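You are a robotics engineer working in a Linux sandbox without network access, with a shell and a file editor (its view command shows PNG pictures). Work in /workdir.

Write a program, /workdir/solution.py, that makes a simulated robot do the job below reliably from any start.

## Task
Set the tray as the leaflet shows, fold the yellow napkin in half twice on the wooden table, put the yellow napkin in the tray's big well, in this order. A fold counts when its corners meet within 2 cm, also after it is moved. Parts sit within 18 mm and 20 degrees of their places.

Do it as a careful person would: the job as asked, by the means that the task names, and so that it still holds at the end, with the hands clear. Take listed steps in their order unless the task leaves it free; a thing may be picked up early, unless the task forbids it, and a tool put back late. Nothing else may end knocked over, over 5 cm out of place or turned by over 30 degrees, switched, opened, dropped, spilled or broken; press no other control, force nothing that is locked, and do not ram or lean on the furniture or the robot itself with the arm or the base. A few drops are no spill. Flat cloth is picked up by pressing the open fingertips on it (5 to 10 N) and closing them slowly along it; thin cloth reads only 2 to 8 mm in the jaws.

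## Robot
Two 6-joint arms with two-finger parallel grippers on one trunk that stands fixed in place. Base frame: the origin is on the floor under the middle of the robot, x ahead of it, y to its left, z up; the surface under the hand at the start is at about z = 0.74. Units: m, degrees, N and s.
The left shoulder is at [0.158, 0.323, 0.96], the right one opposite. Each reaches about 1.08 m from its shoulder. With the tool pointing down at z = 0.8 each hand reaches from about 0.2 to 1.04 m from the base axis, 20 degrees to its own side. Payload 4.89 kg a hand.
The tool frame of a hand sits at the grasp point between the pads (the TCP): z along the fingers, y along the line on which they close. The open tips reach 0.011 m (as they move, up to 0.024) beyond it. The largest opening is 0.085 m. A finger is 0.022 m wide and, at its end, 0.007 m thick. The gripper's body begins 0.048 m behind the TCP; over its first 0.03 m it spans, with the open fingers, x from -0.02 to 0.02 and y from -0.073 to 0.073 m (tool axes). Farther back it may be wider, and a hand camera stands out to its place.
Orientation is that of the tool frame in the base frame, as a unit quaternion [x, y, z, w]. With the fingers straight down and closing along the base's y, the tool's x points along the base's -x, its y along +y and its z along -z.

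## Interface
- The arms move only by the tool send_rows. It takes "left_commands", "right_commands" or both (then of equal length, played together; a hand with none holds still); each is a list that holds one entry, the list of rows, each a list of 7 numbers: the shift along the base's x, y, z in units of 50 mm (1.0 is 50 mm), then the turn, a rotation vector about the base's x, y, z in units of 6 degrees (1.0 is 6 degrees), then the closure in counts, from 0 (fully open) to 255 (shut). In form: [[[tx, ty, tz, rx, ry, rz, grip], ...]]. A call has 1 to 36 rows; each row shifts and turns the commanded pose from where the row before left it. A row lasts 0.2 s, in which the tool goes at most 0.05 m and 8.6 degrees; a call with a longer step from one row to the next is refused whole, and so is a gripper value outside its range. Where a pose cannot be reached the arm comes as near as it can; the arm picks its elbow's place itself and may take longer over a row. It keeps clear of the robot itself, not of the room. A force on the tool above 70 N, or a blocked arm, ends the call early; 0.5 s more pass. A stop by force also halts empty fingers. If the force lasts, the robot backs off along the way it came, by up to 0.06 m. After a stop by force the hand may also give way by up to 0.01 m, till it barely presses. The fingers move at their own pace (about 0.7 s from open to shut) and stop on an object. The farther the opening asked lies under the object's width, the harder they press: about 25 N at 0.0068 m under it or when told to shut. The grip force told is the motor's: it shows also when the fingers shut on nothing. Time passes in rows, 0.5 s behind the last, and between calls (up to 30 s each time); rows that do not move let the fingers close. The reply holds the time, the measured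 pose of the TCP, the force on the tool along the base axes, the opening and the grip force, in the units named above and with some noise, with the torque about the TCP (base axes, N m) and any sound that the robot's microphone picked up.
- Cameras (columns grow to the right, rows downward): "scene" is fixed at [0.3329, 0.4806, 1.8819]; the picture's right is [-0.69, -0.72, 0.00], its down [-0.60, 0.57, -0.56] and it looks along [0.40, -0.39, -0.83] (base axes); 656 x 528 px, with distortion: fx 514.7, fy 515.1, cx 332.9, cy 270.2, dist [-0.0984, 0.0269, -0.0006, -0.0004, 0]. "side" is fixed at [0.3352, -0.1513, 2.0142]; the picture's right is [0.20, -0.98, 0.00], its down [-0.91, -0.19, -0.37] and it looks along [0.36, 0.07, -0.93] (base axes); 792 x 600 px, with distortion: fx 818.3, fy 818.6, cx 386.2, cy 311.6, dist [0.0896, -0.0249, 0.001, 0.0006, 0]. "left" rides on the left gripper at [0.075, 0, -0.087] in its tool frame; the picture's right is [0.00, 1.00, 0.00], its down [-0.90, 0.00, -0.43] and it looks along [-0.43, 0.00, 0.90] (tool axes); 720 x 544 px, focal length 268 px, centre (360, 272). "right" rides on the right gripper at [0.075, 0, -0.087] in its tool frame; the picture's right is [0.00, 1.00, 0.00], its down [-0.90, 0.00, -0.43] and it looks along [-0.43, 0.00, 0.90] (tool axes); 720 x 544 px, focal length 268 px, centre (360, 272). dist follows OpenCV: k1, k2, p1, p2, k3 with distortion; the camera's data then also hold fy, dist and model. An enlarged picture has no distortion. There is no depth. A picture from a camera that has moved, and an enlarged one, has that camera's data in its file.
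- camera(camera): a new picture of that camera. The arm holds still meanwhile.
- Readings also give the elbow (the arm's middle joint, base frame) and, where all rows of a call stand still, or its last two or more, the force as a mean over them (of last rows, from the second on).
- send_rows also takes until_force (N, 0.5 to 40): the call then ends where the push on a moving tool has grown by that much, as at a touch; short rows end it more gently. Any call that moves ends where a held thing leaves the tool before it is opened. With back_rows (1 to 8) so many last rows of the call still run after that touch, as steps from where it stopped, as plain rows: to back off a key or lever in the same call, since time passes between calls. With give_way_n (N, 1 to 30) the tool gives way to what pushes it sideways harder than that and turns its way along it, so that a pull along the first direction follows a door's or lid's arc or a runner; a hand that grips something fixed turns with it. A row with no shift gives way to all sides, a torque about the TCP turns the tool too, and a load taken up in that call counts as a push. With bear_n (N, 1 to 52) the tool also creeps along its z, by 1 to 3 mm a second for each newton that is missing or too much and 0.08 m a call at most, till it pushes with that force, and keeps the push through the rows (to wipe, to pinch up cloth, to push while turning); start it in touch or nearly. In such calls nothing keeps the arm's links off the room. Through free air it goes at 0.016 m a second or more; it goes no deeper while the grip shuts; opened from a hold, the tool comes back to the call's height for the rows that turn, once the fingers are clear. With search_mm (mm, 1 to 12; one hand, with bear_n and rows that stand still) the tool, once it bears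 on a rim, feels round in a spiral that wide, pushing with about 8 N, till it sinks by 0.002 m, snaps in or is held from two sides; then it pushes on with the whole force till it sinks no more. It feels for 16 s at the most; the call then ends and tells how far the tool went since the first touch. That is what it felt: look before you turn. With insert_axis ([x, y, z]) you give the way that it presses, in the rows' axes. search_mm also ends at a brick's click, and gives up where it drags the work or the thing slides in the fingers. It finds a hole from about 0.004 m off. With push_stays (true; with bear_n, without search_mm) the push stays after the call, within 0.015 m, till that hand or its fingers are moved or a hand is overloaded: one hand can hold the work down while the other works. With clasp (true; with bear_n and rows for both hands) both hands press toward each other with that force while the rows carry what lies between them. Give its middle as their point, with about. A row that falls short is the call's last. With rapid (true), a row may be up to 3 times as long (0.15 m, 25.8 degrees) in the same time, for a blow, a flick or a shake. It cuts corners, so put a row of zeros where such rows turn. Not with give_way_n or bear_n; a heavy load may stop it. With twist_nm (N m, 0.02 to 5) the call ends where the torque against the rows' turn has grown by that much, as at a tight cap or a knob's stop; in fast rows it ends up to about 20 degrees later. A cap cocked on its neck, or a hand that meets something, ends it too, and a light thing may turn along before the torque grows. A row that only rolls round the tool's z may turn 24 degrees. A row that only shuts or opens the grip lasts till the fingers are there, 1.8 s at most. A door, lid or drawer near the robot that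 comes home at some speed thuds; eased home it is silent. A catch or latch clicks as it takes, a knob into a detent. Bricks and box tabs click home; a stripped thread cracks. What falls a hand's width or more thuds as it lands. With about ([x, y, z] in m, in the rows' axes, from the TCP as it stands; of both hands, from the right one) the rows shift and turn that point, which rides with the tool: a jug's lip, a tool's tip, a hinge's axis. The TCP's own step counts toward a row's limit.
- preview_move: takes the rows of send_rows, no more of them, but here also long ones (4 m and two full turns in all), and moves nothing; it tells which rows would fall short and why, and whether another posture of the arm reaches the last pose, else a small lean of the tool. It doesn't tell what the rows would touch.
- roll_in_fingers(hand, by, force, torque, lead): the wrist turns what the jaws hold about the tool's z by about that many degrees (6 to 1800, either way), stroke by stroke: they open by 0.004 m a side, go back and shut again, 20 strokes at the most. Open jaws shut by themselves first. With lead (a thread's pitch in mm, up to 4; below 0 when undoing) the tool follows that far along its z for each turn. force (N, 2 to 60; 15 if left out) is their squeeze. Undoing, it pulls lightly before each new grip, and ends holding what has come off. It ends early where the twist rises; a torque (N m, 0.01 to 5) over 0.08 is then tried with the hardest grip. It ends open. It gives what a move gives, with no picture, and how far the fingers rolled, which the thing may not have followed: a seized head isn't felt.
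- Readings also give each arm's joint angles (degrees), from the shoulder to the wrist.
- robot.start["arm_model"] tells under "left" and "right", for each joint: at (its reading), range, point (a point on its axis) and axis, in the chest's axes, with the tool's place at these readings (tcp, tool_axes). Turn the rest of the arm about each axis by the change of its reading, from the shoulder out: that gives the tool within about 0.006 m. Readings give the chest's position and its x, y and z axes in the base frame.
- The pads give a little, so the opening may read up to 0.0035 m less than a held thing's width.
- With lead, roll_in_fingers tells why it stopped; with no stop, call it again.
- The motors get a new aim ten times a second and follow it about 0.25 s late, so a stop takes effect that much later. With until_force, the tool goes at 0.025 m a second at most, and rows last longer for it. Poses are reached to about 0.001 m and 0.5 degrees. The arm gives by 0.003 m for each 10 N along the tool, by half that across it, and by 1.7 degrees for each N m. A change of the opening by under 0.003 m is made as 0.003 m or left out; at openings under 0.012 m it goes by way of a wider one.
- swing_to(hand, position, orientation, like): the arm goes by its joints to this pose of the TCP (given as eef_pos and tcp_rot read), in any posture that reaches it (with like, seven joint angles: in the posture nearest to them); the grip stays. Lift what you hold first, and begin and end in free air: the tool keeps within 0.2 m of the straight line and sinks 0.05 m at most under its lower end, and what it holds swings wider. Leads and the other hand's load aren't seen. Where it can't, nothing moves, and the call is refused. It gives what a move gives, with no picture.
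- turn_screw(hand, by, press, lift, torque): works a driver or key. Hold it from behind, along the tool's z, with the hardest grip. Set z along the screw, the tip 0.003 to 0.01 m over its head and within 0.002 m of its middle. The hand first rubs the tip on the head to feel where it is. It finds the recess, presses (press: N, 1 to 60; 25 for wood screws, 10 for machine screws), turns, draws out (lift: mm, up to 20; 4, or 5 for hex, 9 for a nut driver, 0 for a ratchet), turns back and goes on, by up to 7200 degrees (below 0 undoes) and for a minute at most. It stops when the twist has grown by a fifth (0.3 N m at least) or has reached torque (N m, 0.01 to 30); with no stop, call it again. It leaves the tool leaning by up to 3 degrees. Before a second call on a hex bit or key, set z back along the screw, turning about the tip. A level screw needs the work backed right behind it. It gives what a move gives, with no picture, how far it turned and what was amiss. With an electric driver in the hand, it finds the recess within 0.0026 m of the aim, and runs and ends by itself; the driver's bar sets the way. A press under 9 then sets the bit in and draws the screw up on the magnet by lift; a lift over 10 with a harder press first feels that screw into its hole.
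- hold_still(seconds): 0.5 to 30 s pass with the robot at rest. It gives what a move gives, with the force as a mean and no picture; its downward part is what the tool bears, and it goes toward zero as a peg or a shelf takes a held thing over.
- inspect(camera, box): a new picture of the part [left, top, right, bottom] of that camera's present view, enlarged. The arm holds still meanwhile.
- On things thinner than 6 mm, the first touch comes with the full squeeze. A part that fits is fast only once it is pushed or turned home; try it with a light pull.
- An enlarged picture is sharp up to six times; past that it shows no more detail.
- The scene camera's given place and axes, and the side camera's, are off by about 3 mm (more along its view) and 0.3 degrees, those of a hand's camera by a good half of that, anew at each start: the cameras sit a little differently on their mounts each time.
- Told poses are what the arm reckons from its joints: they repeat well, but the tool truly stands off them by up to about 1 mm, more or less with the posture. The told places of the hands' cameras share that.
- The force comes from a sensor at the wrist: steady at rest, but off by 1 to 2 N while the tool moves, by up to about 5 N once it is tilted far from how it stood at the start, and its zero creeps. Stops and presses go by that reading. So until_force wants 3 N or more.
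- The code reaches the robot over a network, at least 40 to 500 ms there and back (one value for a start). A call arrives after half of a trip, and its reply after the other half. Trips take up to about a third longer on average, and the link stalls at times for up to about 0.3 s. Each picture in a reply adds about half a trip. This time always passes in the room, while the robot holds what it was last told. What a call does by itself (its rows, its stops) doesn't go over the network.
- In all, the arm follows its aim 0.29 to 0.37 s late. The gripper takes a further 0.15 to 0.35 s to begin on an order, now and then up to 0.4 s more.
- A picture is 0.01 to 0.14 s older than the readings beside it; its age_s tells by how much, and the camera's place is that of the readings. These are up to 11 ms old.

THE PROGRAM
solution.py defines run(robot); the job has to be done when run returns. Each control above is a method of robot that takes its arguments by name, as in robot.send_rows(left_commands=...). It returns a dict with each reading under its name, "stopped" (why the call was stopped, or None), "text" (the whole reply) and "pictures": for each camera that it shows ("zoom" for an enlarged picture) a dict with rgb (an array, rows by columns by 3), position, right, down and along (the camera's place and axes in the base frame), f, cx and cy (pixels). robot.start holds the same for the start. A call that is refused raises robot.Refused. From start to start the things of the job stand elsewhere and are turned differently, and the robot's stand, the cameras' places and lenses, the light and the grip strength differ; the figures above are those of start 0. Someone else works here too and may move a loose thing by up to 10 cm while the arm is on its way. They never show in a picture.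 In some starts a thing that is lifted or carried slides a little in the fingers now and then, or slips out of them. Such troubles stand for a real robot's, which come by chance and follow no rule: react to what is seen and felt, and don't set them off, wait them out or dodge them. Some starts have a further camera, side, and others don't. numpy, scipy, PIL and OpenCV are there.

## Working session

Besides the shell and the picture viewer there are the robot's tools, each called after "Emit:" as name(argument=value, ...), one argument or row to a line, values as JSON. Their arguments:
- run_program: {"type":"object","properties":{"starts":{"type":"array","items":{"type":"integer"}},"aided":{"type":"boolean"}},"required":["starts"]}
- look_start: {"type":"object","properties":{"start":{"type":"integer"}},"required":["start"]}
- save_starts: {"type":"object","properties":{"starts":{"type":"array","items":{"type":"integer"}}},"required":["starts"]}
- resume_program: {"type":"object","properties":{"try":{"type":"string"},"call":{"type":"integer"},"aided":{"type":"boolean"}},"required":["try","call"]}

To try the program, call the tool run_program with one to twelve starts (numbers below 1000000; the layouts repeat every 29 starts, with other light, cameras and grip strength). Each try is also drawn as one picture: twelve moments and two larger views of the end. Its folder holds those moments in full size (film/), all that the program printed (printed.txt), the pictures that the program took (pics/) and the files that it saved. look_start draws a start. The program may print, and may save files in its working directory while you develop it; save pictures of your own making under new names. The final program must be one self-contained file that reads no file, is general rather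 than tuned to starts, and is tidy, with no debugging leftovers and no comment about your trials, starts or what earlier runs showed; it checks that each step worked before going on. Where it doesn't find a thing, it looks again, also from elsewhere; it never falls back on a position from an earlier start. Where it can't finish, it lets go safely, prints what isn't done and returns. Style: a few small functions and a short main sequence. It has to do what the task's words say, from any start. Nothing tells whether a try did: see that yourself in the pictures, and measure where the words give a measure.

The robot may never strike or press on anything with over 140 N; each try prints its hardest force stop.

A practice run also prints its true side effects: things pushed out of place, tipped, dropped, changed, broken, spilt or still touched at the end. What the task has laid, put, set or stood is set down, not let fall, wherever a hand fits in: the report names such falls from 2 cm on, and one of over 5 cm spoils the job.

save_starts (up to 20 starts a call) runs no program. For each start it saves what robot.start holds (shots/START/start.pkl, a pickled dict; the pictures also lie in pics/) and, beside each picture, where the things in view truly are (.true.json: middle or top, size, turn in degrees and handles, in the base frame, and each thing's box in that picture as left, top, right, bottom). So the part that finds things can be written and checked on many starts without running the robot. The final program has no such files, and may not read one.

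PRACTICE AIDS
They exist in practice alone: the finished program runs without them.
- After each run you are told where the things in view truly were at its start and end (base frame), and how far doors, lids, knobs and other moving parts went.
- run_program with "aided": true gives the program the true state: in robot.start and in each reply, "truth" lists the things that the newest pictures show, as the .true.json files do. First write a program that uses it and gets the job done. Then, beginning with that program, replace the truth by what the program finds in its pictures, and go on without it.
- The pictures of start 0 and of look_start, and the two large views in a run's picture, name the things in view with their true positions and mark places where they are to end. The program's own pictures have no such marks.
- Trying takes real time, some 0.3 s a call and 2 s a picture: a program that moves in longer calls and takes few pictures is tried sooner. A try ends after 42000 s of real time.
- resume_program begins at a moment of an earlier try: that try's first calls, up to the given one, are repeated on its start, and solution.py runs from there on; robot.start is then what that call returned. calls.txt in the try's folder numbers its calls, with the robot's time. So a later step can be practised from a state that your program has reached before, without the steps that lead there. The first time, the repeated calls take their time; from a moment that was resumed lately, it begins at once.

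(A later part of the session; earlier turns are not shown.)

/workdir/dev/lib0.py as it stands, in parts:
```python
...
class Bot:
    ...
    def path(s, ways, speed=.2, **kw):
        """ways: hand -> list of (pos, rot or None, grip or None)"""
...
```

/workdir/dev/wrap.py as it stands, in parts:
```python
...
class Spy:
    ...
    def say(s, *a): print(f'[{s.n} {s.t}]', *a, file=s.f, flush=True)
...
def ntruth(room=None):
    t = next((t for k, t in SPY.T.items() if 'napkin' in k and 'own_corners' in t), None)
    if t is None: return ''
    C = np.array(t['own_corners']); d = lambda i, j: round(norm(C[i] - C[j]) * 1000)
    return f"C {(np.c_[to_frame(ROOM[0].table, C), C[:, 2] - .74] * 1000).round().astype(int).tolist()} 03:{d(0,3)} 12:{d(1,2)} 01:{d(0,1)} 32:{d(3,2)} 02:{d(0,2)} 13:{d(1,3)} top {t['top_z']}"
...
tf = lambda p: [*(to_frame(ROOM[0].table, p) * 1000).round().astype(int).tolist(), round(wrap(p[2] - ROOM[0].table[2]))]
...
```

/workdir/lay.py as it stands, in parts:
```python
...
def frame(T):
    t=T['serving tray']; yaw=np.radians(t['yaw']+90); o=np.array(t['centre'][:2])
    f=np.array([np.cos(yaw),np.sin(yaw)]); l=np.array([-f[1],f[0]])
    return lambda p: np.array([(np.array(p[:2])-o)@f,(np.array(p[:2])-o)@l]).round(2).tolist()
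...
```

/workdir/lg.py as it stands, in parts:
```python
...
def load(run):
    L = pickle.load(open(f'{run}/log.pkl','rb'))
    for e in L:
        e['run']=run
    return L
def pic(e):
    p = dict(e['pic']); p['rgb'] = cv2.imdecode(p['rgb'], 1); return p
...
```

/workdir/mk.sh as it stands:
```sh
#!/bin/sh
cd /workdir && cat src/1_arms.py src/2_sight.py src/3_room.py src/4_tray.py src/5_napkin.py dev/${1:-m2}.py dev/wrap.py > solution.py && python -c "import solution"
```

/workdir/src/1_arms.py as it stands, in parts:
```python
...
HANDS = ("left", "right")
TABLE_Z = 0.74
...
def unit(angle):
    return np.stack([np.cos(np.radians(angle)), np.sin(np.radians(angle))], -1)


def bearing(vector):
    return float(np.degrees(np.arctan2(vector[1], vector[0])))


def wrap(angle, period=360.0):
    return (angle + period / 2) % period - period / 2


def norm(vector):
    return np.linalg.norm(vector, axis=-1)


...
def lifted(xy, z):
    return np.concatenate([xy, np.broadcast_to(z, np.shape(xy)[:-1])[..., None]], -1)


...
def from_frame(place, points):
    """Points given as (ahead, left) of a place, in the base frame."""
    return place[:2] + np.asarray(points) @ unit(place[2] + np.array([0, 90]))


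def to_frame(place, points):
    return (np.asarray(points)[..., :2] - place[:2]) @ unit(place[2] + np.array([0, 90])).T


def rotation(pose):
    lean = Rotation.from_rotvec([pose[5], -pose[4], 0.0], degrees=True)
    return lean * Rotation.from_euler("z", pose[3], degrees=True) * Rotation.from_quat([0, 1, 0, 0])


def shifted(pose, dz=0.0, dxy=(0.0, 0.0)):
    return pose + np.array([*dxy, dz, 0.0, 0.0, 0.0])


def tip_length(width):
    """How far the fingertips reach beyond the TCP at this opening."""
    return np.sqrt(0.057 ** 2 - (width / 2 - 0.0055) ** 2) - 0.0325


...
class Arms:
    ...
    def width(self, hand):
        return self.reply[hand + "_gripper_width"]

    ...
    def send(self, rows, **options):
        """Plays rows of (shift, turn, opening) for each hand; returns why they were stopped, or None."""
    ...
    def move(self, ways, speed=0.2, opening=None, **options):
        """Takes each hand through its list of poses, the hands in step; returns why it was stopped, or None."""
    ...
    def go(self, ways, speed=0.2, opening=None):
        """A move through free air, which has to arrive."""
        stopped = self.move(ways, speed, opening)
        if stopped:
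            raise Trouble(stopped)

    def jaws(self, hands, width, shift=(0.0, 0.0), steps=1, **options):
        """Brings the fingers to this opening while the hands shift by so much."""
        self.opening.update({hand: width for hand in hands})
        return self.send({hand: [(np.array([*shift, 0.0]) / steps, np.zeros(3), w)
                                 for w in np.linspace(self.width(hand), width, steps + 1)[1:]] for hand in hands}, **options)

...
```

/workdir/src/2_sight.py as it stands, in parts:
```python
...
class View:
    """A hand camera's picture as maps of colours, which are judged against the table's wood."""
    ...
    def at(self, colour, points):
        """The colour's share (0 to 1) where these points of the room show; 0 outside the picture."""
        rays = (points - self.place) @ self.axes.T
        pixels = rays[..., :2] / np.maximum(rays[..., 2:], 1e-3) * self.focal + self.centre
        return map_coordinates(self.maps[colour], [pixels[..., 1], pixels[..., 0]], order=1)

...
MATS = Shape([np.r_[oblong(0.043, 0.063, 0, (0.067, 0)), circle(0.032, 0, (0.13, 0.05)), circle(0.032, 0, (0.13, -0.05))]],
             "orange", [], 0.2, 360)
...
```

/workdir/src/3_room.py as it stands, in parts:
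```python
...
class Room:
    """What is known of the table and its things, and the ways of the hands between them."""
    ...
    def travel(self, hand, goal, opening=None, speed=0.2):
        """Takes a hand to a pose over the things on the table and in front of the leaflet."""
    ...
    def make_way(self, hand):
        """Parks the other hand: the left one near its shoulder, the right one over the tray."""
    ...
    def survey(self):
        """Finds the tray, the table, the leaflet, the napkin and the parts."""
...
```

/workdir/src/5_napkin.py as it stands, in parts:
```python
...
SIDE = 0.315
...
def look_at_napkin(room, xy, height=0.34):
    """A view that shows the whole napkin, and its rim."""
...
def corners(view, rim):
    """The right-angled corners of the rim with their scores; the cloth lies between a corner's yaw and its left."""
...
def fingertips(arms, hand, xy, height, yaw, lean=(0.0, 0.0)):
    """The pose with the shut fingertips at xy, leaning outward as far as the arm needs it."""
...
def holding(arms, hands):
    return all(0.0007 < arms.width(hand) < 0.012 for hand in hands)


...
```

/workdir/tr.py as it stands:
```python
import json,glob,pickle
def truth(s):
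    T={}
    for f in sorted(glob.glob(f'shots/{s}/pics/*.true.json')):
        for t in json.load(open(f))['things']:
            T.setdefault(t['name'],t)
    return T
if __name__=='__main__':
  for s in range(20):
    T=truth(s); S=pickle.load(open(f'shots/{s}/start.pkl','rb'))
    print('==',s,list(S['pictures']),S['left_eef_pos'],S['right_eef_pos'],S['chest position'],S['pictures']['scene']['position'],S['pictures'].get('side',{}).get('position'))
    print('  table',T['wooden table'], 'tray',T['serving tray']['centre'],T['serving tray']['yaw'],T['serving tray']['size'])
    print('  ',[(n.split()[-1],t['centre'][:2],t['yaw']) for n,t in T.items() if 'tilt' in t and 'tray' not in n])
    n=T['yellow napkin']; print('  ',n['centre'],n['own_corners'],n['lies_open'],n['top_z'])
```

```bash
cd /workdir && ls runs | tail -12; cat runs/020_start13/trace.txt; cat lg.py sh.py so.py; ls runs/020_start13 runs/020_start13/film
```

```text
016_start15
016_start16
016_start17
016_start18
016_start19
016_start3
016_start8
016_start9
017_start13
018_start13
019_start13
020_start13
[8 317.0] survey tray [ 0.825 -0.419  0.   ] table [-0.22   0.322] 0.3 leaflet [0.168 0.405] 
[8 317.0] bench [-0.    0.21] right
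[11 324.7] look_at_napkin C [[191, 24, 1], [240, -39, 7], [168, -74, 1], [64, 106, 1]] 03:151 12:80 01:81 32:208 02:100 13:228 top 0.79
[11 324.7] corners [65, 107, -106]:0.98 [34, -39, 14]:0.61 [34, 15, -21]:0.70 [181, -86, 98]:0.61 [75, -78, -19]:0.67 [259, 21, 111]:0.63
[17 345.5] slide left [79, 81] [318, 390]
[23 351.2] look_at_napkin C [[291, 145, 1], [249, 20, 1], [59, 267, 1], [324, 425, 3]] 03:283 12:311 01:132 32:309 02:263 13:413 top 0.775
[23 351.2] corners [249, 19, 40]:0.99 [61, 266, -56]:0.98 [327, 425, -148]:0.95 [356, 113, 84]:0.74
[30 370.1] pinch_up left [69, 254, 34] w1.6 right [240, 30, 40] w1.6
[36 382.2] held C [[35, 50, 11], [54, 60, 5], [54, 356, 14], [32, 360, 1]] 03:310 12:296 01:22 32:26 02:307 13:301 top 0.756 [1.6, 1.6]
[46 403.1] look_at_napkin C [[31, 49, 6], [44, 65, 1], [26, 357, 7], [33, 360, 1]] 03:311 12:293 01:21 32:10 02:308 13:295 top 0.753
[46 403.1] packet [0.71  0.105 0.327] [0.156 0.318]
[53 422.5] pinch_up left [170, 361, -90] w2.1 right [42, 361, -90] w1.6
[55 428.3] held C [[31, 44, 0], [47, 60, 1], [43, 61, 6], [132, 148, 5]] 03:146 12:6 01:23 32:125 02:22 13:123 top 0.771 [2.1, 1.6]
[65 447.6] look_at_napkin C [[34, 25, 1], [50, 45, 1], [42, 12, 8], [126, 135, 4]] 03:143 12:34 01:26 32:148 02:17 13:118 top 0.763
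[65 447.6] packet [ 7.090e-01 -4.000e-03  7.922e+00] [0.162 0.166]
[70 461.9] pinch_up right [36, 0, 53] w2.1
[73 471.6] held C [[63, -188, 1], [71, -360, 7], [97, -374, 24], [205, -278, 35]] 03:171 12:34 01:172 32:145 02:191 13:159 top 0.781 [2.1]
[81 483.7] look_at_napkin C [[63, -188, 1], [62, -371, 6], [76, -393, 18], [207, -276, 32]] 03:171 12:29 01:183 32:176 02:206 13:175 top 0.78
[81 483.7] packet [-0.067  0.037] [0.177 0.256]
[81 483.7] real 1216
import pickle, cv2, numpy as np, glob
def load(run):
    L = pickle.load(open(f'{run}/log.pkl','rb'))
    for e in L:
        e['run']=run
    return L
def pic(e):
    p = dict(e['pic']); p['rgb'] = cv2.imdecode(p['rgb'], 1); return p
def tru(e, name):
    for t in e['truth'] or []:
        if t['name']==name or (name=='napkin' and 'napkin' in t['name']): return t
def sheet(ims, path, cols=4, scale=1.0):
    ims=[cv2.resize(i,None,fx=scale,fy=scale,interpolation=cv2.INTER_AREA) for i in ims]
    h=max(i.shape[0] for i in ims); w=max(i.shape[1] for i in ims); rows=-(-len(ims)//cols)
    S=np.zeros((rows*h,cols*w,3),np.uint8)
    for k,i in enumerate(ims): S[k//cols*h:k//cols*h+i.shape[0],k%cols*w:k%cols*w+i.shape[1]]=i
    cv2.imwrite(path,S[...,::-1])
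def label(im,t):
    im=np.ascontiguousarray(im); cv2.putText(im,t,(4,18),0,.6,(255,0,255),2); return im
def proj(p,P):
    d=np.array(P)-p['position']; z=d@p['along']; return np.stack([p['f']*(d@p['right'])/z+p['cx'],p['f']*(d@p['down'])/z+p['cy']],-1)
import sys
from lg import *
run=glob.glob('runs/'+sys.argv[1]+'*')[0]; L=load(run)
L=[e for e in L if any(k in e['tag'] for k in ('napkin','fold','edge','well','dbg'))]
if len(sys.argv)>2: L=[e for e in L if str(e['n']) in sys.argv[2:]]
ims=[]
for e in L[:12]:
    p=pic(e); im=p['rgb'].copy(); t=tru(e,'napkin')
    if t and 'own_corners' in t:
        for k,c in enumerate(t['own_corners']):
            xy=tuple(int(v) for v in proj(p,c)); cv2.circle(im,xy,4,(255,0,0),1); cv2.putText(im,str(k),(xy[0]+5,xy[1]),0,.5,(255,0,0),1)
    ims.append(label(im[:400,130:590],f"{e['n']} {e['cam']}"))
sheet(ims,'pics/a.png',3,.9 if len(ims)>6 else 1)
import sys
exec(open('src/1_arms.py').read())
from lg import *
from tr import truth
run=glob.glob('runs/'+sys.argv[1]+'*')[0]; L=load(run); s=int(run.split('start')[1])
t=truth(s%29)['serving tray']; tr=np.array([*t['centre'][:2],t['yaw']+90]); T=np.array([*from_frame(tr,[-.215,.325]),tr[2]])
L=[e for e in L if any(k in e['tag'] for k in ('napkin','fold','edge','well','dbg'))]
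if len(sys.argv)>2: L=[e for e in L if str(e['n']) in sys.argv[2:]]
ims=[]; res=.0018
for e in L[:12]:
    p=pic(e); G=np.stack(np.meshgrid(np.arange(.43,-.1,-res),np.arange(.5,-.25,-res),indexing='ij'),-1)
    import geo
    uv=geo.project({k:np.array(v) if isinstance(v,list) else v for k,v in p.items()},lifted(from_frame(T,G),.743)).astype(np.float32); im=cv2.remap(p['rgb'],uv[...,0],uv[...,1],cv2.INTER_LINEAR); t=tru(e,'napkin')
    if t and 'own_corners' in t:
        for k,c in enumerate(t['own_corners']):
            u,v=to_frame(T,c); xy=(int((.5-v)/res),int((.43-u)/res)); cv2.circle(im,xy,3,(255,0,0),1); cv2.putText(im,str(k),(xy[0]+5,xy[1]),0,.5,(255,0,0),1)
    ims.append(label(im,f"{e['n']}"))
sheet(ims,'pics/a.png',3,1)
runs/020_start13:
calls.txt
film
film.png
log.pkl
pics
printed.txt
solution.py
trace.txt

runs/020_start13/film:
00_304s.png
01_321s.png
02_344s.png
03_344s.png
04_362s.png
05_382s.png
06_403s.png
07_428s.png
08_453s.png
09_453s.png
10_477s.png
11_484s.png
```

View /workdir/start0/pics/000_side.png

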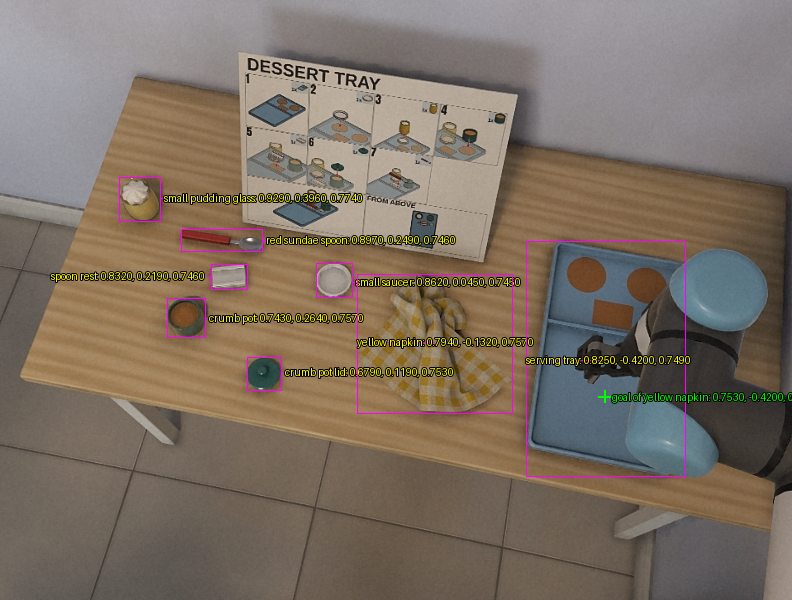

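```bash
cd /workdir && head -3 runs/020_start13/calls.txt | cut -c1-200; sed -n 170,200p runs/020_start13/calls.txt | cut -c1-100; wc -l runs/020_start13/calls.txt; python so.py 020 11 23 46
```

```text
1 0.2 s camera
2 3.3 s send_rows
3 6.7 s send_rows
170 299.6 s camera
171 304.2 s send_rows
172 304.4 s camera
173 304.7 s camera
174 306.6 s send_rows
175 306.8 s camera
176 310.0 s send_rows
177 310.2 s camera
178 313.4 s send_rows
179 317.0 s send_rows
180 317.1 s camera
181 321.4 s send_rows
182 324.7 s send_rows
183 324.9 s camera
184 328.3 s send_rows
185 333.6 s send_rows
186 335.0 s send_rows
187 336.8 s send_rows
188 343.7 s send_rows
189 345.5 s send_rows
190 347.8 s send_rows
191 348.0 s camera
192 349.6 s send_rows
193 349.8 s camera
194 351.2 s send_rows
195 351.4 s camera
196 355.4 s send_rows
197 360.6 s send_rows
198 362.1 s send_rows
199 363.9 s send_rows
200 366.1 s send_rows
253 runs/020_start13/calls.txt
```

View /workdir/pics/a.png

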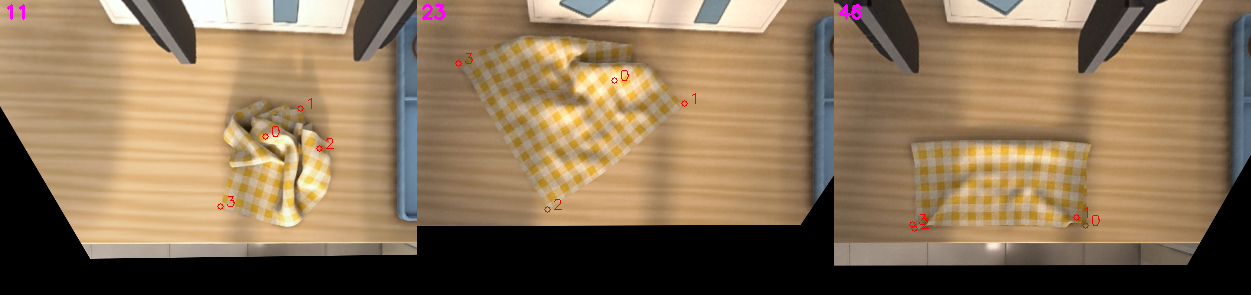

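```bash
cd /workdir && cat > /tmp/e.py <<'E'
import sys; sys.path.insert(0,'/workdir')
exec(open('src/1_arms.py').read()); exec(open('src/2_sight.py').read())
from lg import *
from tr import truth
for run in ['020_start13','016_start3','016_start8']:
    L=load('runs/'+run); s=int(run.split('start')[1])
    t=truth(s%29)['serving tray']; tr=np.array([*t['centre'][:2],t['yaw']+90]); T=np.array([*from_frame(tr,[-.215,.325]),tr[2]])
    for e in L[:40:3]:
        v=View(pic(e)); cam=to_frame(T,v.place); out=[]
        for dv in (-.2,-.1,0,.1,.2):
            G=np.stack(np.meshgrid(np.arange(-.02,.0201,.0005),cam[1]+dv+np.linspace(-.02,.02,9),indexing='ij'),-1)
            P=lifted(from_frame(T,G),TABLE_Z); w=v.at('wood',P).mean(1)
            if v.at('seen',P).min()>.5 and w[-5:].mean()>.8 and w[:5].mean()<.2: out.append(round((.02025-w.sum()*.0005)*1000,1))
        if out: print(run,e['n'],e['cam'],cam.round(3),round(v.place[2]-.74,2),out)
E
python /tmp/e.py
```

```text
020_start13 34 right [ 0.205 -0.007] 0.25 [np.float32(-4.2), np.float32(-3.4), np.float32(-3.2)]
016_start3 1 right [ 0.077 -0.156] 0.39 [np.float32(-7.2)]
016_start3 8 right [0.085 0.003] 0.42 [np.float32(-9.9), np.float32(-9.2), np.float32(-8.0), np.float32(-9.0)]
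016_start3 31 right [0.034 0.133] 0.12 [np.float32(-6.8)]
016_start3 42 right [0.056 0.349] 0.21 [np.float32(-6.4), np.float32(-5.9)]
016_start3 48 right [0.068 0.413] 0.22 [np.float32(-6.1), np.float32(-5.6)]
016_start3 110 right [ 0.076 -0.026] 0.33 [np.float32(-7.5)]
016_start8 1 right [-0.107 -0.268] 0.33 [np.float32(-16.1), np.float32(-17.6), np.float32(-17.4)]
016_start8 27 right [-0.012  0.079] 0.19 [np.float32(-5.5), np.float32(-6.4), np.float32(-7.0)]
016_start8 56 left [-0.011  0.162] 0.22 [np.float32(-10.6), np.float32(-10.0), np.float32(-8.8), np.float32(-11.0)]
016_start8 63 right [-0.012  0.078] 0.11 [np.float32(-5.8), np.float32(-7.4), np.float32(-7.3)]
016_start8 74 right [0.043 0.189] 0.2 [np.float32(-5.1), np.float32(-5.1)]
016_start8 114 right [-0.014  0.284] 0.1 [np.float32(-7.8), np.float32(-7.3)]
```

```bash
cd /workdir && cat > dev/m4.py <<'E'

def reach_in(frame, ahead, left, height, yaw, lean, toward=0.0):
    pose = np.array([*from_frame(frame, [ahead, left]), TABLE_Z + height, frame[2] + yaw, *(lean * unit(frame[2] + toward))])
    pose[:3] -= 0.024 * rotation(pose).apply([0, 0, 1])
    return pose
def dbg(room, hand, tag=''):
    v = room.arms.view(hand); SPY.say(tag, hand, ntruth(), [round(room.arms.width(h) * 1000, 1) for h in HANDS], [np.round(room.arms.reply[h + '_ft_force'], 1).tolist() for h in HANDS]); return v
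def edge_seen(view, frame, lefts):
    out = []
    for dv in lefts:
        G = np.stack(np.meshgrid(np.arange(-.02, .0201, .0005), dv + np.linspace(-.02, .02, 9), indexing='ij'), -1)
        P = lifted(from_frame(frame, G), TABLE_Z); w = view.at('wood', P).mean(1)
        if view.at('seen', P).min() > .5 and w[-5:].mean() > .8 and w[:5].mean() < .2: out.append((dv, round(float(.02025 - w.sum() * .0005) * 1000, 1)))
    return out
def resumed(room, robot):
    MATS.good = -1; ft = Room.find_tray
    def ft2(self):
        v = ft(self); self.tray[2] = wrap(self.tray[2], 180); return v
    Room.find_tray = ft2; Room.spot_parts = lambda *a: []
    room.survey()
SIDES = dict(left=1, right=-1)
def run(robot):
    room = Room(robot); arms = room.arms
    resumed(room, robot)
    bench = np.array([*from_frame(room.table, [0, .12]), room.table[2]])
    view, rim = look_at_napkin(room, room.heap.mean(0)); found = corners(view, rim)
    SPY.say('edge', edge_seen(view, bench, (-.2, -.1, 0, .1, .2)))
    left, right = [min(found, key=lambda f: norm(to_frame(room.table, f[0]) - p))[0] for p in ([.06, .266], [.249, .02])]
    # touch the edge
    ends = []
    for hand in HANDS:
        room.make_way(hand); s = SIDES[hand]
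        room.travel(hand, reach_in(bench, -.03, s * .14, .12, -90 * s, 0), 0.0)
        arms.go({hand: [reach_in(bench, -.03, s * .14, .05, -90 * s, 55), reach_in(bench, -.02, s * .14, -.012, -90 * s, 55)]}, .1)
        arms.move({hand: [reach_in(bench, .02, s * .14, -.012, -90 * s, 55)]}, .012, until_force=3)
        p = arms.pose(hand); tip = p[:3] + rotation(p).apply([0, 0, .024]); u = to_frame(bench, tip)[0] + .004
        SPY.say('touch', hand, round(u * 1000, 1), arms.reply[hand + '_ft_force']); ends.append(from_frame(bench, [u, s * .14]))
        arms.go({hand: [reach_in(bench, -.03, s * .14, -.012, -90 * s, 55), reach_in(bench, -.03, s * .14, .12, -90 * s, 0)]}, .1)
    bench = np.array([*(ends[0] + ends[1]) / 2, bearing(ends[0] - ends[1]) - 90]); SPY.say('bench', tf(bench))
    edge = np.array([*(left[:2] + right[:2]) / 2, bearing(left[:2] - right[:2]) - 90])
    goal = np.array([*from_frame(bench, [-.025, 0]), edge[2] + wrap(bench[2] - edge[2])])
    def press(frame, hand, h):
        return fingertips(arms, hand, from_frame(frame, [.042, SIDES[hand] * (SIDE / 2 - .025)]), h, frame[2] - 90 * SIDES[hand])
    for hand in HANDS: room.travel(hand, press(edge, hand, .07), 0.0)
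    arms.go({hand: [press(edge, hand, .012)] for hand in HANDS}, .12)
    for hand in HANDS: arms.move({hand: [press(edge, hand, -.005)]}, .02, until_force=4)
    dz = {hand: arms.pose(hand)[2] - press(edge, hand, 0)[2] for hand in HANDS}
    r = arms.move({hand: [press(f, hand, dz[hand]) for f in np.linspace(edge, goal, 5)[1:]] for hand in HANDS}, .06, bear_n=5)
    dbg(room, 'left', f'slid {r} {dz}')
    arms.go({hand: [press(goal, hand, .02), reach_in(bench, -.02, SIDES[hand] * .14, .12, -90 * SIDES[hand], 0)] for hand in HANDS}, .12)
    arms.jaws(HANDS, .06)
    for hand in HANDS: dbg(room, hand, 'over')
    def scoop(hand, back, h=.002): 
        return reach_in(bench, -.002 - back * .82, SIDES[hand] * (SIDE / 2 - .016), h + back * .57, -90 * SIDES[hand], 55)
    arms.go({hand: [scoop(hand, .06), shifted(scoop(hand, .04), -.012)] for hand in HANDS}, .12)
    for hand in HANDS: dbg(room, hand, 'before')
    arms.go({hand: [scoop(hand, .01, -.004), scoop(hand, 0)] for hand in HANDS}, .05)
    for hand in HANDS: dbg(room, hand, 'in')
    arms.jaws(HANDS, 0.0)
    for hand in HANDS: dbg(room, hand, 'shut')
    def draw(frame, way, speed):
        arms.go({hand: [reach_in(frame, a, SIDES[hand] * (SIDE / 2 - .017), h, -90 * SIDES[hand], lean) for a, h, lean in way] for hand in HANDS}, speed)
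    draw(bench, [(0, .05, 55), (.02, .2, 20), (0.0, .31, 0), (-.06, .31, 0), (-.05, .2, 0)], .15)
    dbg(room, 'left', 'hang')
    draw(bench, [(.1, .2, 0), (.13, .18, 10), (.152, .135, 20)], .1)
    for hand in HANDS: dbg(room, hand, 'dragged')
    draw(bench, [(.1, .1, 40), (.04, .05, 55), (-.002, .02, 55), (-.002, .009, 55)], .1)
    for hand in HANDS: dbg(room, hand, 'laid')
    n = np.array([*(.574 * unit(bench[2])), .819])
    arms.opening.update(left=.016, right=.016)
    arms.send({hand: [(n * .008, np.zeros(3), .016), (n * 0, np.zeros(3), .016)] for hand in HANDS})
    arms.go({hand: [shifted(arms.pose(hand), -.004, -.045 * unit(bench[2])), reach_in(bench, -.06, SIDES[hand] * .14, .12, -90 * SIDES[hand], 0)] for hand in HANDS}, .06)
    look_at_napkin(room, from_frame(bench, [.06, 0]), .25)
E
./mk.sh m4
```

```text
(no output)
```

Emit:
resume_program(
  try="020_start13",
  call=195,
  aided=true,
)

```text
start 13: the program ran to its end; ended at 445 s after 45 calls; force stops 0; side effects: napkin on the floor; picture: runs/021_start13/film.png
truly, at the start (base frame, m): small saucer middle [0.893, 0.141, 0.745], turned -80.0 degrees; small pudding glass middle [0.676, 0.157, 0.774], turned -18.0 degrees; crumb pot middle [0.674, 0.368, 0.757], turned -100.0 degrees; spoon rest middle [0.928, -0.113, 0.746], turned -101.0 degrees; crumb pot lid middle [0.867, 0.335, 0.753], turned -42.0 degrees; red sundae spoon middle [0.783, 0.154, 0.746], turned -107.0 degrees; yellow napkin middle [0.764, -0.091, 0.755], its own corners [[0.795, -0.072, 0.741], [0.845, -0.135, 0.747], [0.773, -0.17, 0.741], [0.668, 0.009, 0.741]], 34% lying open; wooden table top [0.898, -0.095, 0.74], turned -90.0 degrees; tray's big well top [0.753, -0.42, 0.745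], turned -90.0 degrees; serving tray middle [0.825, -0.42, 0.749], turned -90.0 degrees
truly, at the end (base frame, m): small saucer middle [0.957, -0.37, 0.749], turned -168.0 degrees; small pudding glass middle [0.954, -0.37, 0.786], turned -62.0 degrees; crumb pot middle [0.956, -0.47, 0.762], turned 158.0 degrees; spoon rest middle [0.904, -0.42, 0.751], turned -90.0 degrees; crumb pot lid middle [0.97, -0.471, 0.793], turned -118.0 degrees; red sundae spoon middle [0.892, -0.434, 0.764], turned -90.0 degrees; yellow napkin middle [0.583, 0.06, 0.272], its own corners [[0.47, 0.132, 0.408], [0.659, -0.06, 0.365], [0.63, -0.04, 0.087], [0.572, 0.238, 0.175]], 24% lying open; wooden table top [0.898, -0.095, 0.74], turned -90.0 degrees; tray's big well top [0.753, -0.42, 0.745], turned -90.0 degrees
CRASH ^^^^^^^^^^^^^^^^^^^^^^^^^^^^^^^^^^^^^^^^^^^^^^^^^^^^^^^^^^^^^^^^^^^^^^^^^^^^^^^^^^^^^^^^^^^^^^^^^^^^^^^^^^^^^^
  File "solution.py", line 181, in go
    raise Trouble(stopped)
<run_path>.Trouble: stopped in row 14 (left hand): the held thing left the tool; the commanded pose is now the measured one
```

```bash
cd /workdir && cat runs/021_start13/trace.txt | cut -c1-330 | head -24; python sh.py 021
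```

```text
[9 369.9] survey tray [ 0.825 -0.42   0.   ] table [-0.221  0.322] 0.4 leaflet [0.167 0.406] 
[15 377.4] look_at_napkin C [[292, 145, 1], [249, 20, 1], [60, 267, 1], [325, 426, 3]] 03:283 12:311 01:132 32:309 02:263 13:413 top 0.775
[15 377.4] corners [250, 19, 40]:0.99 [64, 266, -56]:0.97 [328, 425, -148]:0.94 [358, 112, 83]:0.71
[15 377.4] edge []
[18 388.2] touch left -0.2 [0.2, 2.6, 0.9]
[23 406.1] touch right -2.5 [-0.7, -3.5, -1.1]
[24 409.0] bench [-1, 120, 0]
[31 428.3] slid None {'left': np.float64(0.0009659714104489625), 'right': np.float64(0.0016659714104489964)} left C [[203, 54, 1], [-25, -30, -10], [-16, 277, -22], [275, 285, 3]] 03:242 12:307 01:243 32:292 02:313 13:435 top 0.765 [0.0, 0.0] [[1.3, 0.4, 3.7], [2.1, 0.0, 6.2]]
[34 432.5] over left C [[203, 54, 1], [-23, -29, -15], [-16, 277, -23], [275, 284, 3]] 03:241 12:306 01:241 32:292 02:313 13:433 top 0.765 [60.3, 60.3] [[-0.3, -0.1, 1.3], [-0.4, -0.6, -0.8]]
[35 432.5] over right C [[203, 54, 1], [-23, -29, -15], [-16, 277, -23], [275, 284, 3]] 03:241 12:306 01:241 32:292 02:313 13:433 top 0.765 [60.3, 60.3] [[-0.3, -0.1, 1.3], [-0.4, -0.6, -0.8]]
[37 435.9] before left C [[203, 54, 1], [-23, -29, -15], [-16, 277, -23], [275, 284, 3]] 03:241 12:306 01:241 32:292 02:313 13:433 top 0.765 [60.1, 60.3] [[0.9, 2.1, 2.0], [-0.1, -3.6, -0.6]]
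[38 435.9] before right C [[203, 54, 1], [-23, -29, -15], [-16, 277, -23], [275, 284, 3]] 03:241 12:306 01:241 32:292 02:313 13:433 top 0.765 [60.1, 60.3] [[0.9, 2.1, 2.0], [-0.1, -3.6, -0.6]]
[40 438.2] in left C [[203, 54, 1], [-23, -29, -15], [-16, 277, -23], [275, 284, 3]] 03:241 12:306 01:241 32:292 02:313 13:433 top 0.765 [60.1, 60.3] [[1.3, 3.3, 1.1], [0.0, -4.1, -1.2]]
[41 438.2] in right C [[203, 54, 1], [-23, -29, -15], [-16, 277, -23], [275, 284, 3]] 03:241 12:306 01:241 32:292 02:313 13:433 top 0.765 [60.1, 60.3] [[1.3, 3.3, 1.1], [0.0, -4.1, -1.2]]
[43 441.0] shut left C [[203, 54, 1], [-5, -20, 1], [-3, 279, -21], [275, 284, 3]] 03:241 12:300 01:221 32:279 02:305 13:413 top 0.765 [0.0, 0.0] [[0.2, 2.9, 0.9], [-0.3, -4.0, -1.2]]
[44 441.0] shut right C [[203, 54, 1], [-5, -20, 1], [-3, 279, -21], [275, 284, 3]] 03:241 12:300 01:221 32:279 02:305 13:413 top 0.765 [0.0, 0.0] [[0.2, 2.9, 0.9], [-0.3, -4.0, -1.2]]
[45 445.1] STOP stopped in row 14 (left hand): the held thing left the tool; the commanded pose is now the measured one
[45 445.1] Traceback (most recent call last):
  File "solution.py", line 1126, in run
    try: job(SPY)
         ~~~^^^^^
  File "solution.py", line 1069, in run
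    draw(bench, [(0, .05, 55), (.02, .2, 20), (0.0, .31, 0), (-.06, .31, 0), (-.05, .2, 0)], .15)
    ~~~~^^^^^^^^^^^^^^^^^^^^^^^^^^^^^^^^^^^^^^^^^^^^^^^^^^^^^^^^^^^^^^^^^^^^^^^^^^^^^^^^^^^^^^^^^
```

View /workdir/pics/a.png

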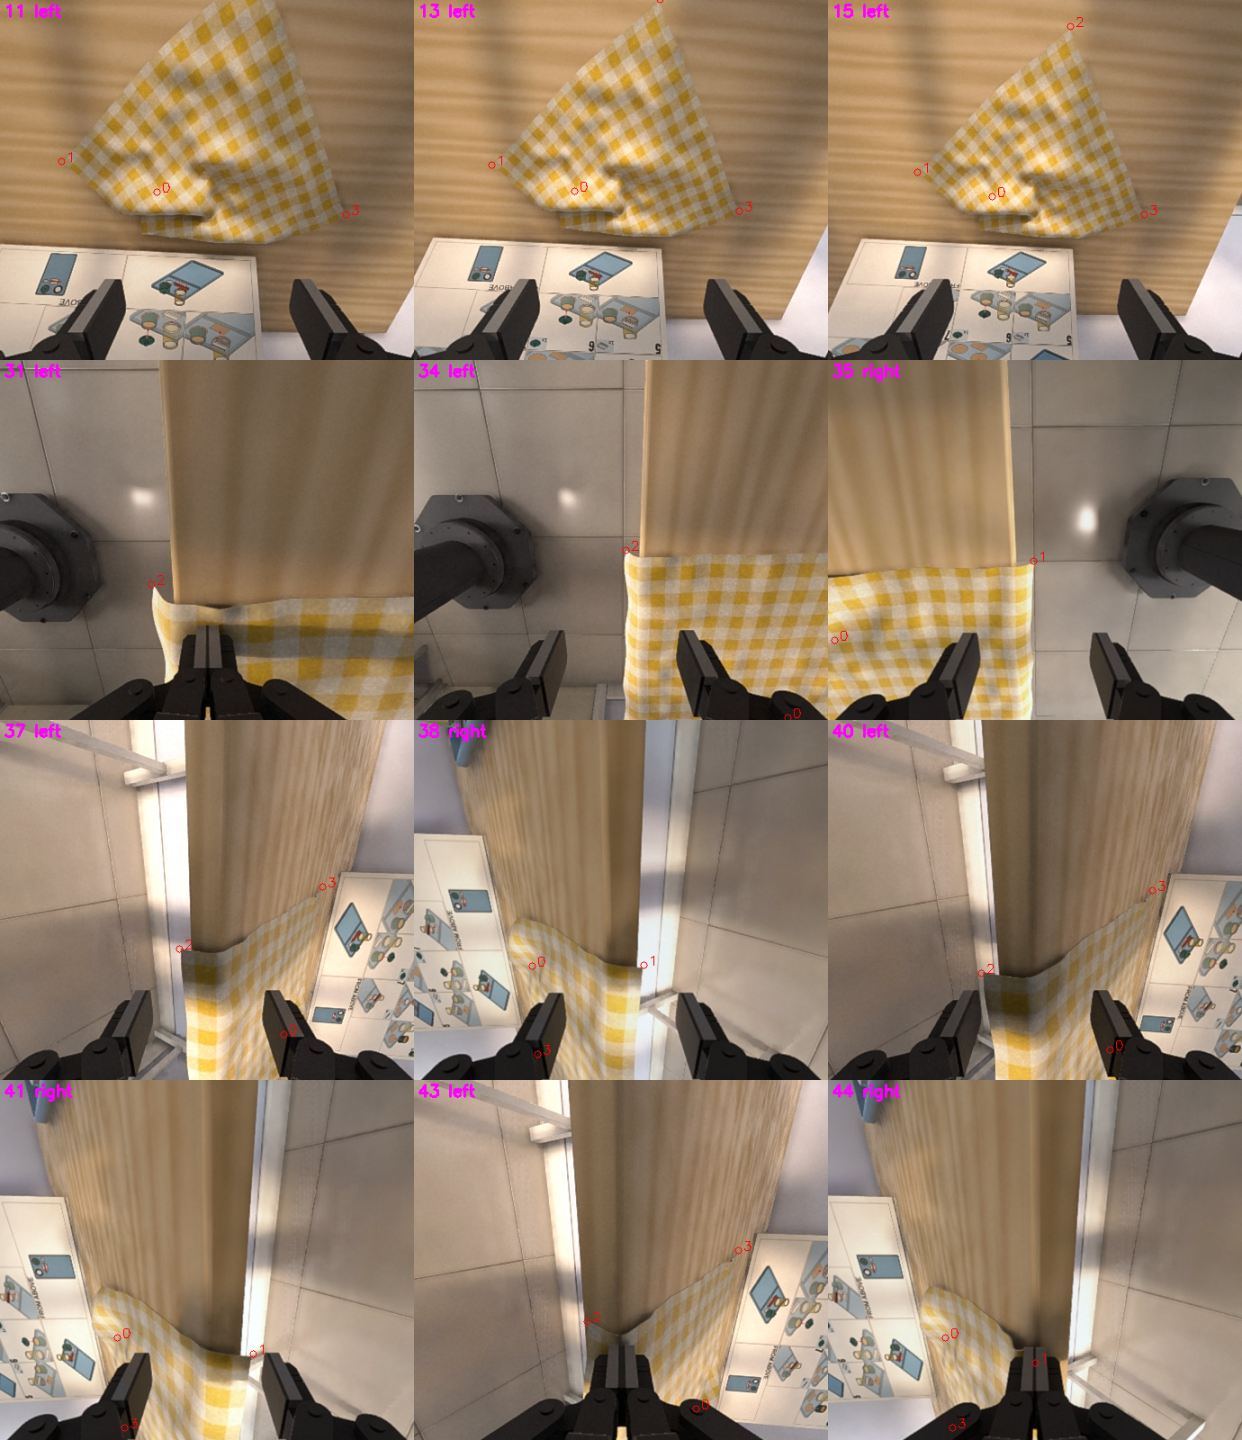

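```bash
cd /workdir && python - <<'E'
from tr import truth
t=truth(13)['wooden table']; print(t)
E
sed -n 224,231p runs/021_start13/calls.txt
python - <<'E'
s=open('/workdir/dev/m4.py').read()
open('/workdir/dev/lib4.py','w').write(s[:s.index('def run(robot)')]+'''
def known(room):
    room.tray = np.array([.825, -.42, 0]); room.table = np.array([.602, -.098, 0]); room.leaflet = np.array([.992, -.014, 0.]); room.heap = np.array([[.75, 0.]])
def lower_tip(frame, ahead, left, height, yaw, lean, width, toward=0.0):
    """The pose that has the inner edge of the lower fingertip at this point."""
    pose = np.array([*from_frame(frame, [ahead, left]), TABLE_Z + height, frame[2] + yaw, *(lean * unit(frame[2] + toward))])
    _, y, along = rotation(pose).as_matrix().T
    pose[:3] += np.sign(y[2]) * y * width / 2 - tip_length(width) * along
    return pose
''')
E
cat > dev/m5.py <<'E'
LEAN = 78
def run(robot):
    room = Room(robot); arms = room.arms; known(room)
    bench = np.array([*from_frame(room.table, [0, .122]), 0])
    def at(hand, a, h, w): return lower_tip(bench, a, SIDES[hand] * (SIDE / 2 - .018), h, -90 * SIDES[hand], LEAN, w)
    W = .06
    arms.go({hand: [at(hand, -.06, .04, W), at(hand, -.05, -.036, W)] for hand in HANDS}, .12, W)
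    arms.go({hand: [at(hand, -.003, -.036, W)] for hand in HANDS}, .06)
    for hand in HANDS: dbg(room, hand, 'under')
    arms.go({hand: [at(hand, -.003, -.024, W), at(hand, -.007, -.012, W), at(hand, -.009, -.001, W)] for hand in HANDS}, .03)
    for hand in HANDS: dbg(room, hand, 'lifted')
    arms.go({hand: [at(hand, -.003, .001, W)] for hand in HANDS}, .03)
    ws = np.linspace(W, 0, 11)
    arms.opening.update(left=0, right=0)
    arms.send({hand: [((at(hand, 0, 0, b) - at(hand, 0, 0, a))[:3], np.zeros(3), max(0, b - .012)) for a, b in zip(ws, ws[1:])] + [(np.zeros(3), np.zeros(3), 0)] for hand in HANDS})
    for hand in HANDS: dbg(room, hand, 'shut')
    if not holding(arms, HANDS): return
    def draw(frame, way, speed):
        arms.go({hand: [reach_in(frame, a, SIDES[hand] * (SIDE / 2 - .019), h, -90 * SIDES[hand], lean) for a, h, lean in way] for hand in HANDS}, speed)
    draw(bench, [(0.01, .04, LEAN), (.08, .2, 20), (0.08, .31, 0)], .15)
    dbg(room, 'left', 'hang')
    draw(bench, [(-.03, .31, 0), (-.03, .22, 0), (.1, .21, 0), (.13, .18, 10), (.152, .135, 20)], .12)
    for hand in HANDS: dbg(room, hand, 'dragged')
    draw(bench, [(.1, .1, 40), (.04, .05, 55), (-.002, .02, 70), (-.003, .009, 70)], .1)
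    for hand in HANDS: dbg(room, hand, 'laid')
    n = np.array([*(.34 * unit(bench[2])), .94])
    arms.opening.update(left=.016, right=.016)
    arms.send({hand: [(n * .008, np.zeros(3), .016), (n * 0, np.zeros(3), .016)] for hand in HANDS})
    arms.go({hand: [shifted(arms.pose(hand), -.004, -.045 * unit(bench[2])), reach_in(bench, -.06, SIDES[hand] * .14, .12, -90 * SIDES[hand], 0)] for hand in HANDS}, .06)
    look_at_napkin(room, from_frame(bench, [.06, 0]), .25)
E
cat > mk.sh <<'E'
#!/bin/sh
cd /workdir && cat src/1_arms.py src/2_sight.py src/3_room.py src/4_tray.py src/5_napkin.py $(for m in "$@"; do echo dev/$m.py; done) dev/wrap.py > solution.py && python -c "import solution"
E
./mk.sh lib4 m5
```

```text
{'name': 'wooden table', 'top': [0.898, -0.095, 0.74], 'size': [1.17, 0.575], 'yaw': -90.0}
224 422.6 s send_rows
225 428.3 s send_rows
226 428.5 s camera
227 430.7 s send_rows
228 432.5 s send_rows
229 432.7 s camera
230 433.1 s camera
231 435.9 s send_rows
```

Emit:
resume_program(
  try="021_start13",
  call=228,
  aided=true,
)

```text
start 13: the program ran to its end; ended at 475 s after 24 calls; force stops 0; side effects: none; picture: runs/022_start13/film.png
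truly, at the start (base frame, m): small saucer middle [0.893, 0.141, 0.745], turned -80.0 degrees; small pudding glass middle [0.676, 0.157, 0.774], turned -18.0 degrees; crumb pot middle [0.674, 0.368, 0.757], turned -100.0 degrees; spoon rest middle [0.928, -0.113, 0.746], turned -101.0 degrees; crumb pot lid middle [0.867, 0.335, 0.753], turned -42.0 degrees; red sundae spoon middle [0.783, 0.154, 0.746], turned -107.0 degrees; yellow napkin middle [0.764, -0.091, 0.755], its own corners [[0.795, -0.072, 0.741], [0.845, -0.135, 0.747], [0.773, -0.17, 0.741], [0.668, 0.009, 0.741]], 34% lying open; wooden table top [0.898, -0.095, 0.74], turned -90.0 degrees; tray's big well top [0.753, -0.42, 0.745], turned -90.0 degrees; serving tray middle [0.825, -0.42, 0.749], turned -90.0 degrees
truly, at the end (base frame, m): small saucer middle [0.957, -0.37, 0.749], turned -168.0 degrees; small pudding glass middle [0.954, -0.37, 0.786], turned -62.0 degrees; crumb pot middle [0.956, -0.47, 0.762], turned 158.0 degrees; spoon rest middle [0.904, -0.42, 0.751], turned -90.0 degrees; crumb pot lid middle [0.97, -0.471, 0.793], turned -118.0 degrees; red sundae spoon middle [0.892, -0.434, 0.764], turned -90.0 degrees; yellow napkin middle [0.636, 0.027, 0.734], its own corners [[0.585, -0.126, 0.678], [0.582, -0.124, 0.721], [0.583, 0.182, 0.723], [0.59, 0.183, 0.681]], 41% lying open; wooden table top [0.898, -0.095, 0.74], turned -90.0 degrees; tray's big well top [0.753, -0.42, 0.745], turned -90.0 degrees; serving tray middle [0.825, -0.42, 0.749], turned -90.0 degrees; tray leaflet middle [1.088, -0.011, 0.873], turned -93.0 degrees
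```

```bash
cd /workdir && cat runs/022_start13/trace.txt | cut -c1-230 | head -24; python sh.py 022
```

```text
[3 437.9] under left C [[204, 56, 1], [-21, -29, -15], [-16, 277, -23], [275, 286, 3]] 03:241 12:306 01:241 32:292 02:313 13:433 top 0.765 [60.1, 60.3] [[1.7, 4.5, 1.4], [0.4, -6.0, -0.9]]
[4 437.9] under right C [[204, 56, 1], [-21, -29, -15], [-16, 277, -23], [275, 286, 3]] 03:241 12:306 01:241 32:292 02:313 13:433 top 0.765 [60.1, 60.3] [[1.7, 4.5, 1.4], [0.4, -6.0, -0.9]]
[6 441.0] lifted left C [[204, 56, 1], [-26, -29, 3], [-30, 278, 3], [275, 286, 3]] 03:241 12:307 01:245 32:305 02:323 13:436 top 0.765 [60.3, 60.3] [[1.6, 3.9, 0.0], [1.3, -5.8, -0.7]]
[7 441.0] lifted right C [[204, 56, 1], [-26, -29, 3], [-30, 278, 3], [275, 286, 3]] 03:241 12:307 01:245 32:305 02:323 13:436 top 0.765 [60.3, 60.3] [[1.6, 3.9, 0.0], [1.3, -5.8, -0.7]]
[10 446.0] shut left C [[204, 56, 1], [-27, -27, 6], [-31, 275, 6], [275, 286, 3]] 03:241 12:302 01:246 32:306 02:321 13:435 top 0.765 [1.6, 1.6] [[1.6, 4.8, 0.7], [0.9, -5.7, 0.0]]
[11 446.0] shut right C [[204, 56, 1], [-27, -27, 6], [-31, 275, 6], [275, 286, 3]] 03:241 12:302 01:246 32:306 02:321 13:435 top 0.765 [1.6, 1.6] [[1.6, 4.8, 0.7], [0.9, -5.7, 0.0]]
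[13 450.5] hang left C [[99, -29, 20], [81, -26, 335], [80, 275, 338], [96, 282, 25]] 03:311 12:301 01:316 32:313 02:440 13:437 top 1.078 [1.6, 1.6] [[0.0, 0.1, 0.4], [0.3, -0.8, -1.1]]
[15 455.7] dragged left C [[-19, -28, -62], [144, -26, 158], [143, 275, 160], [-13, 281, -58]] 03:309 12:301 01:274 32:268 02:409 13:407 top 0.9 [1.6, 1.6] [[0.3, 0.3, 1.7], [-0.5, -1.7, -1.1]]
[16 455.7] dragged right C [[-17, -28, -62], [144, -26, 158], [143, 275, 160], [-11, 281, -58]] 03:309 12:301 01:273 32:267 02:408 13:406 top 0.9 [1.6, 1.6] [[0.3, 0.3, 1.7], [-0.5, -1.7, -1.1]]
[18 459.9] laid left C [[-17, -28, -62], [-27, -25, 17], [-29, 274, 18], [-11, 281, -59]] 03:309 12:299 01:80 32:79 02:313 13:316 top 0.758 [1.6, 1.6] [[0.5, 4.2, 1.9], [0.8, -5.3, -0.5]]
[19 459.9] laid right C [[-17, -28, -62], [-27, -25, 17], [-29, 274, 18], [-11, 281, -59]] 03:309 12:299 01:80 32:79 02:313 13:316 top 0.758 [1.6, 1.6] [[0.5, 4.2, 1.9], [0.8, -5.3, -0.5]]
[24 475.0] look_at_napkin C [[-17, -28, -62], [-20, -26, -19], [-19, 280, -17], [-12, 281, -59]] 03:309 12:306 01:43 32:43 02:311 13:310 top 0.755
[24 475.0] real 316
```

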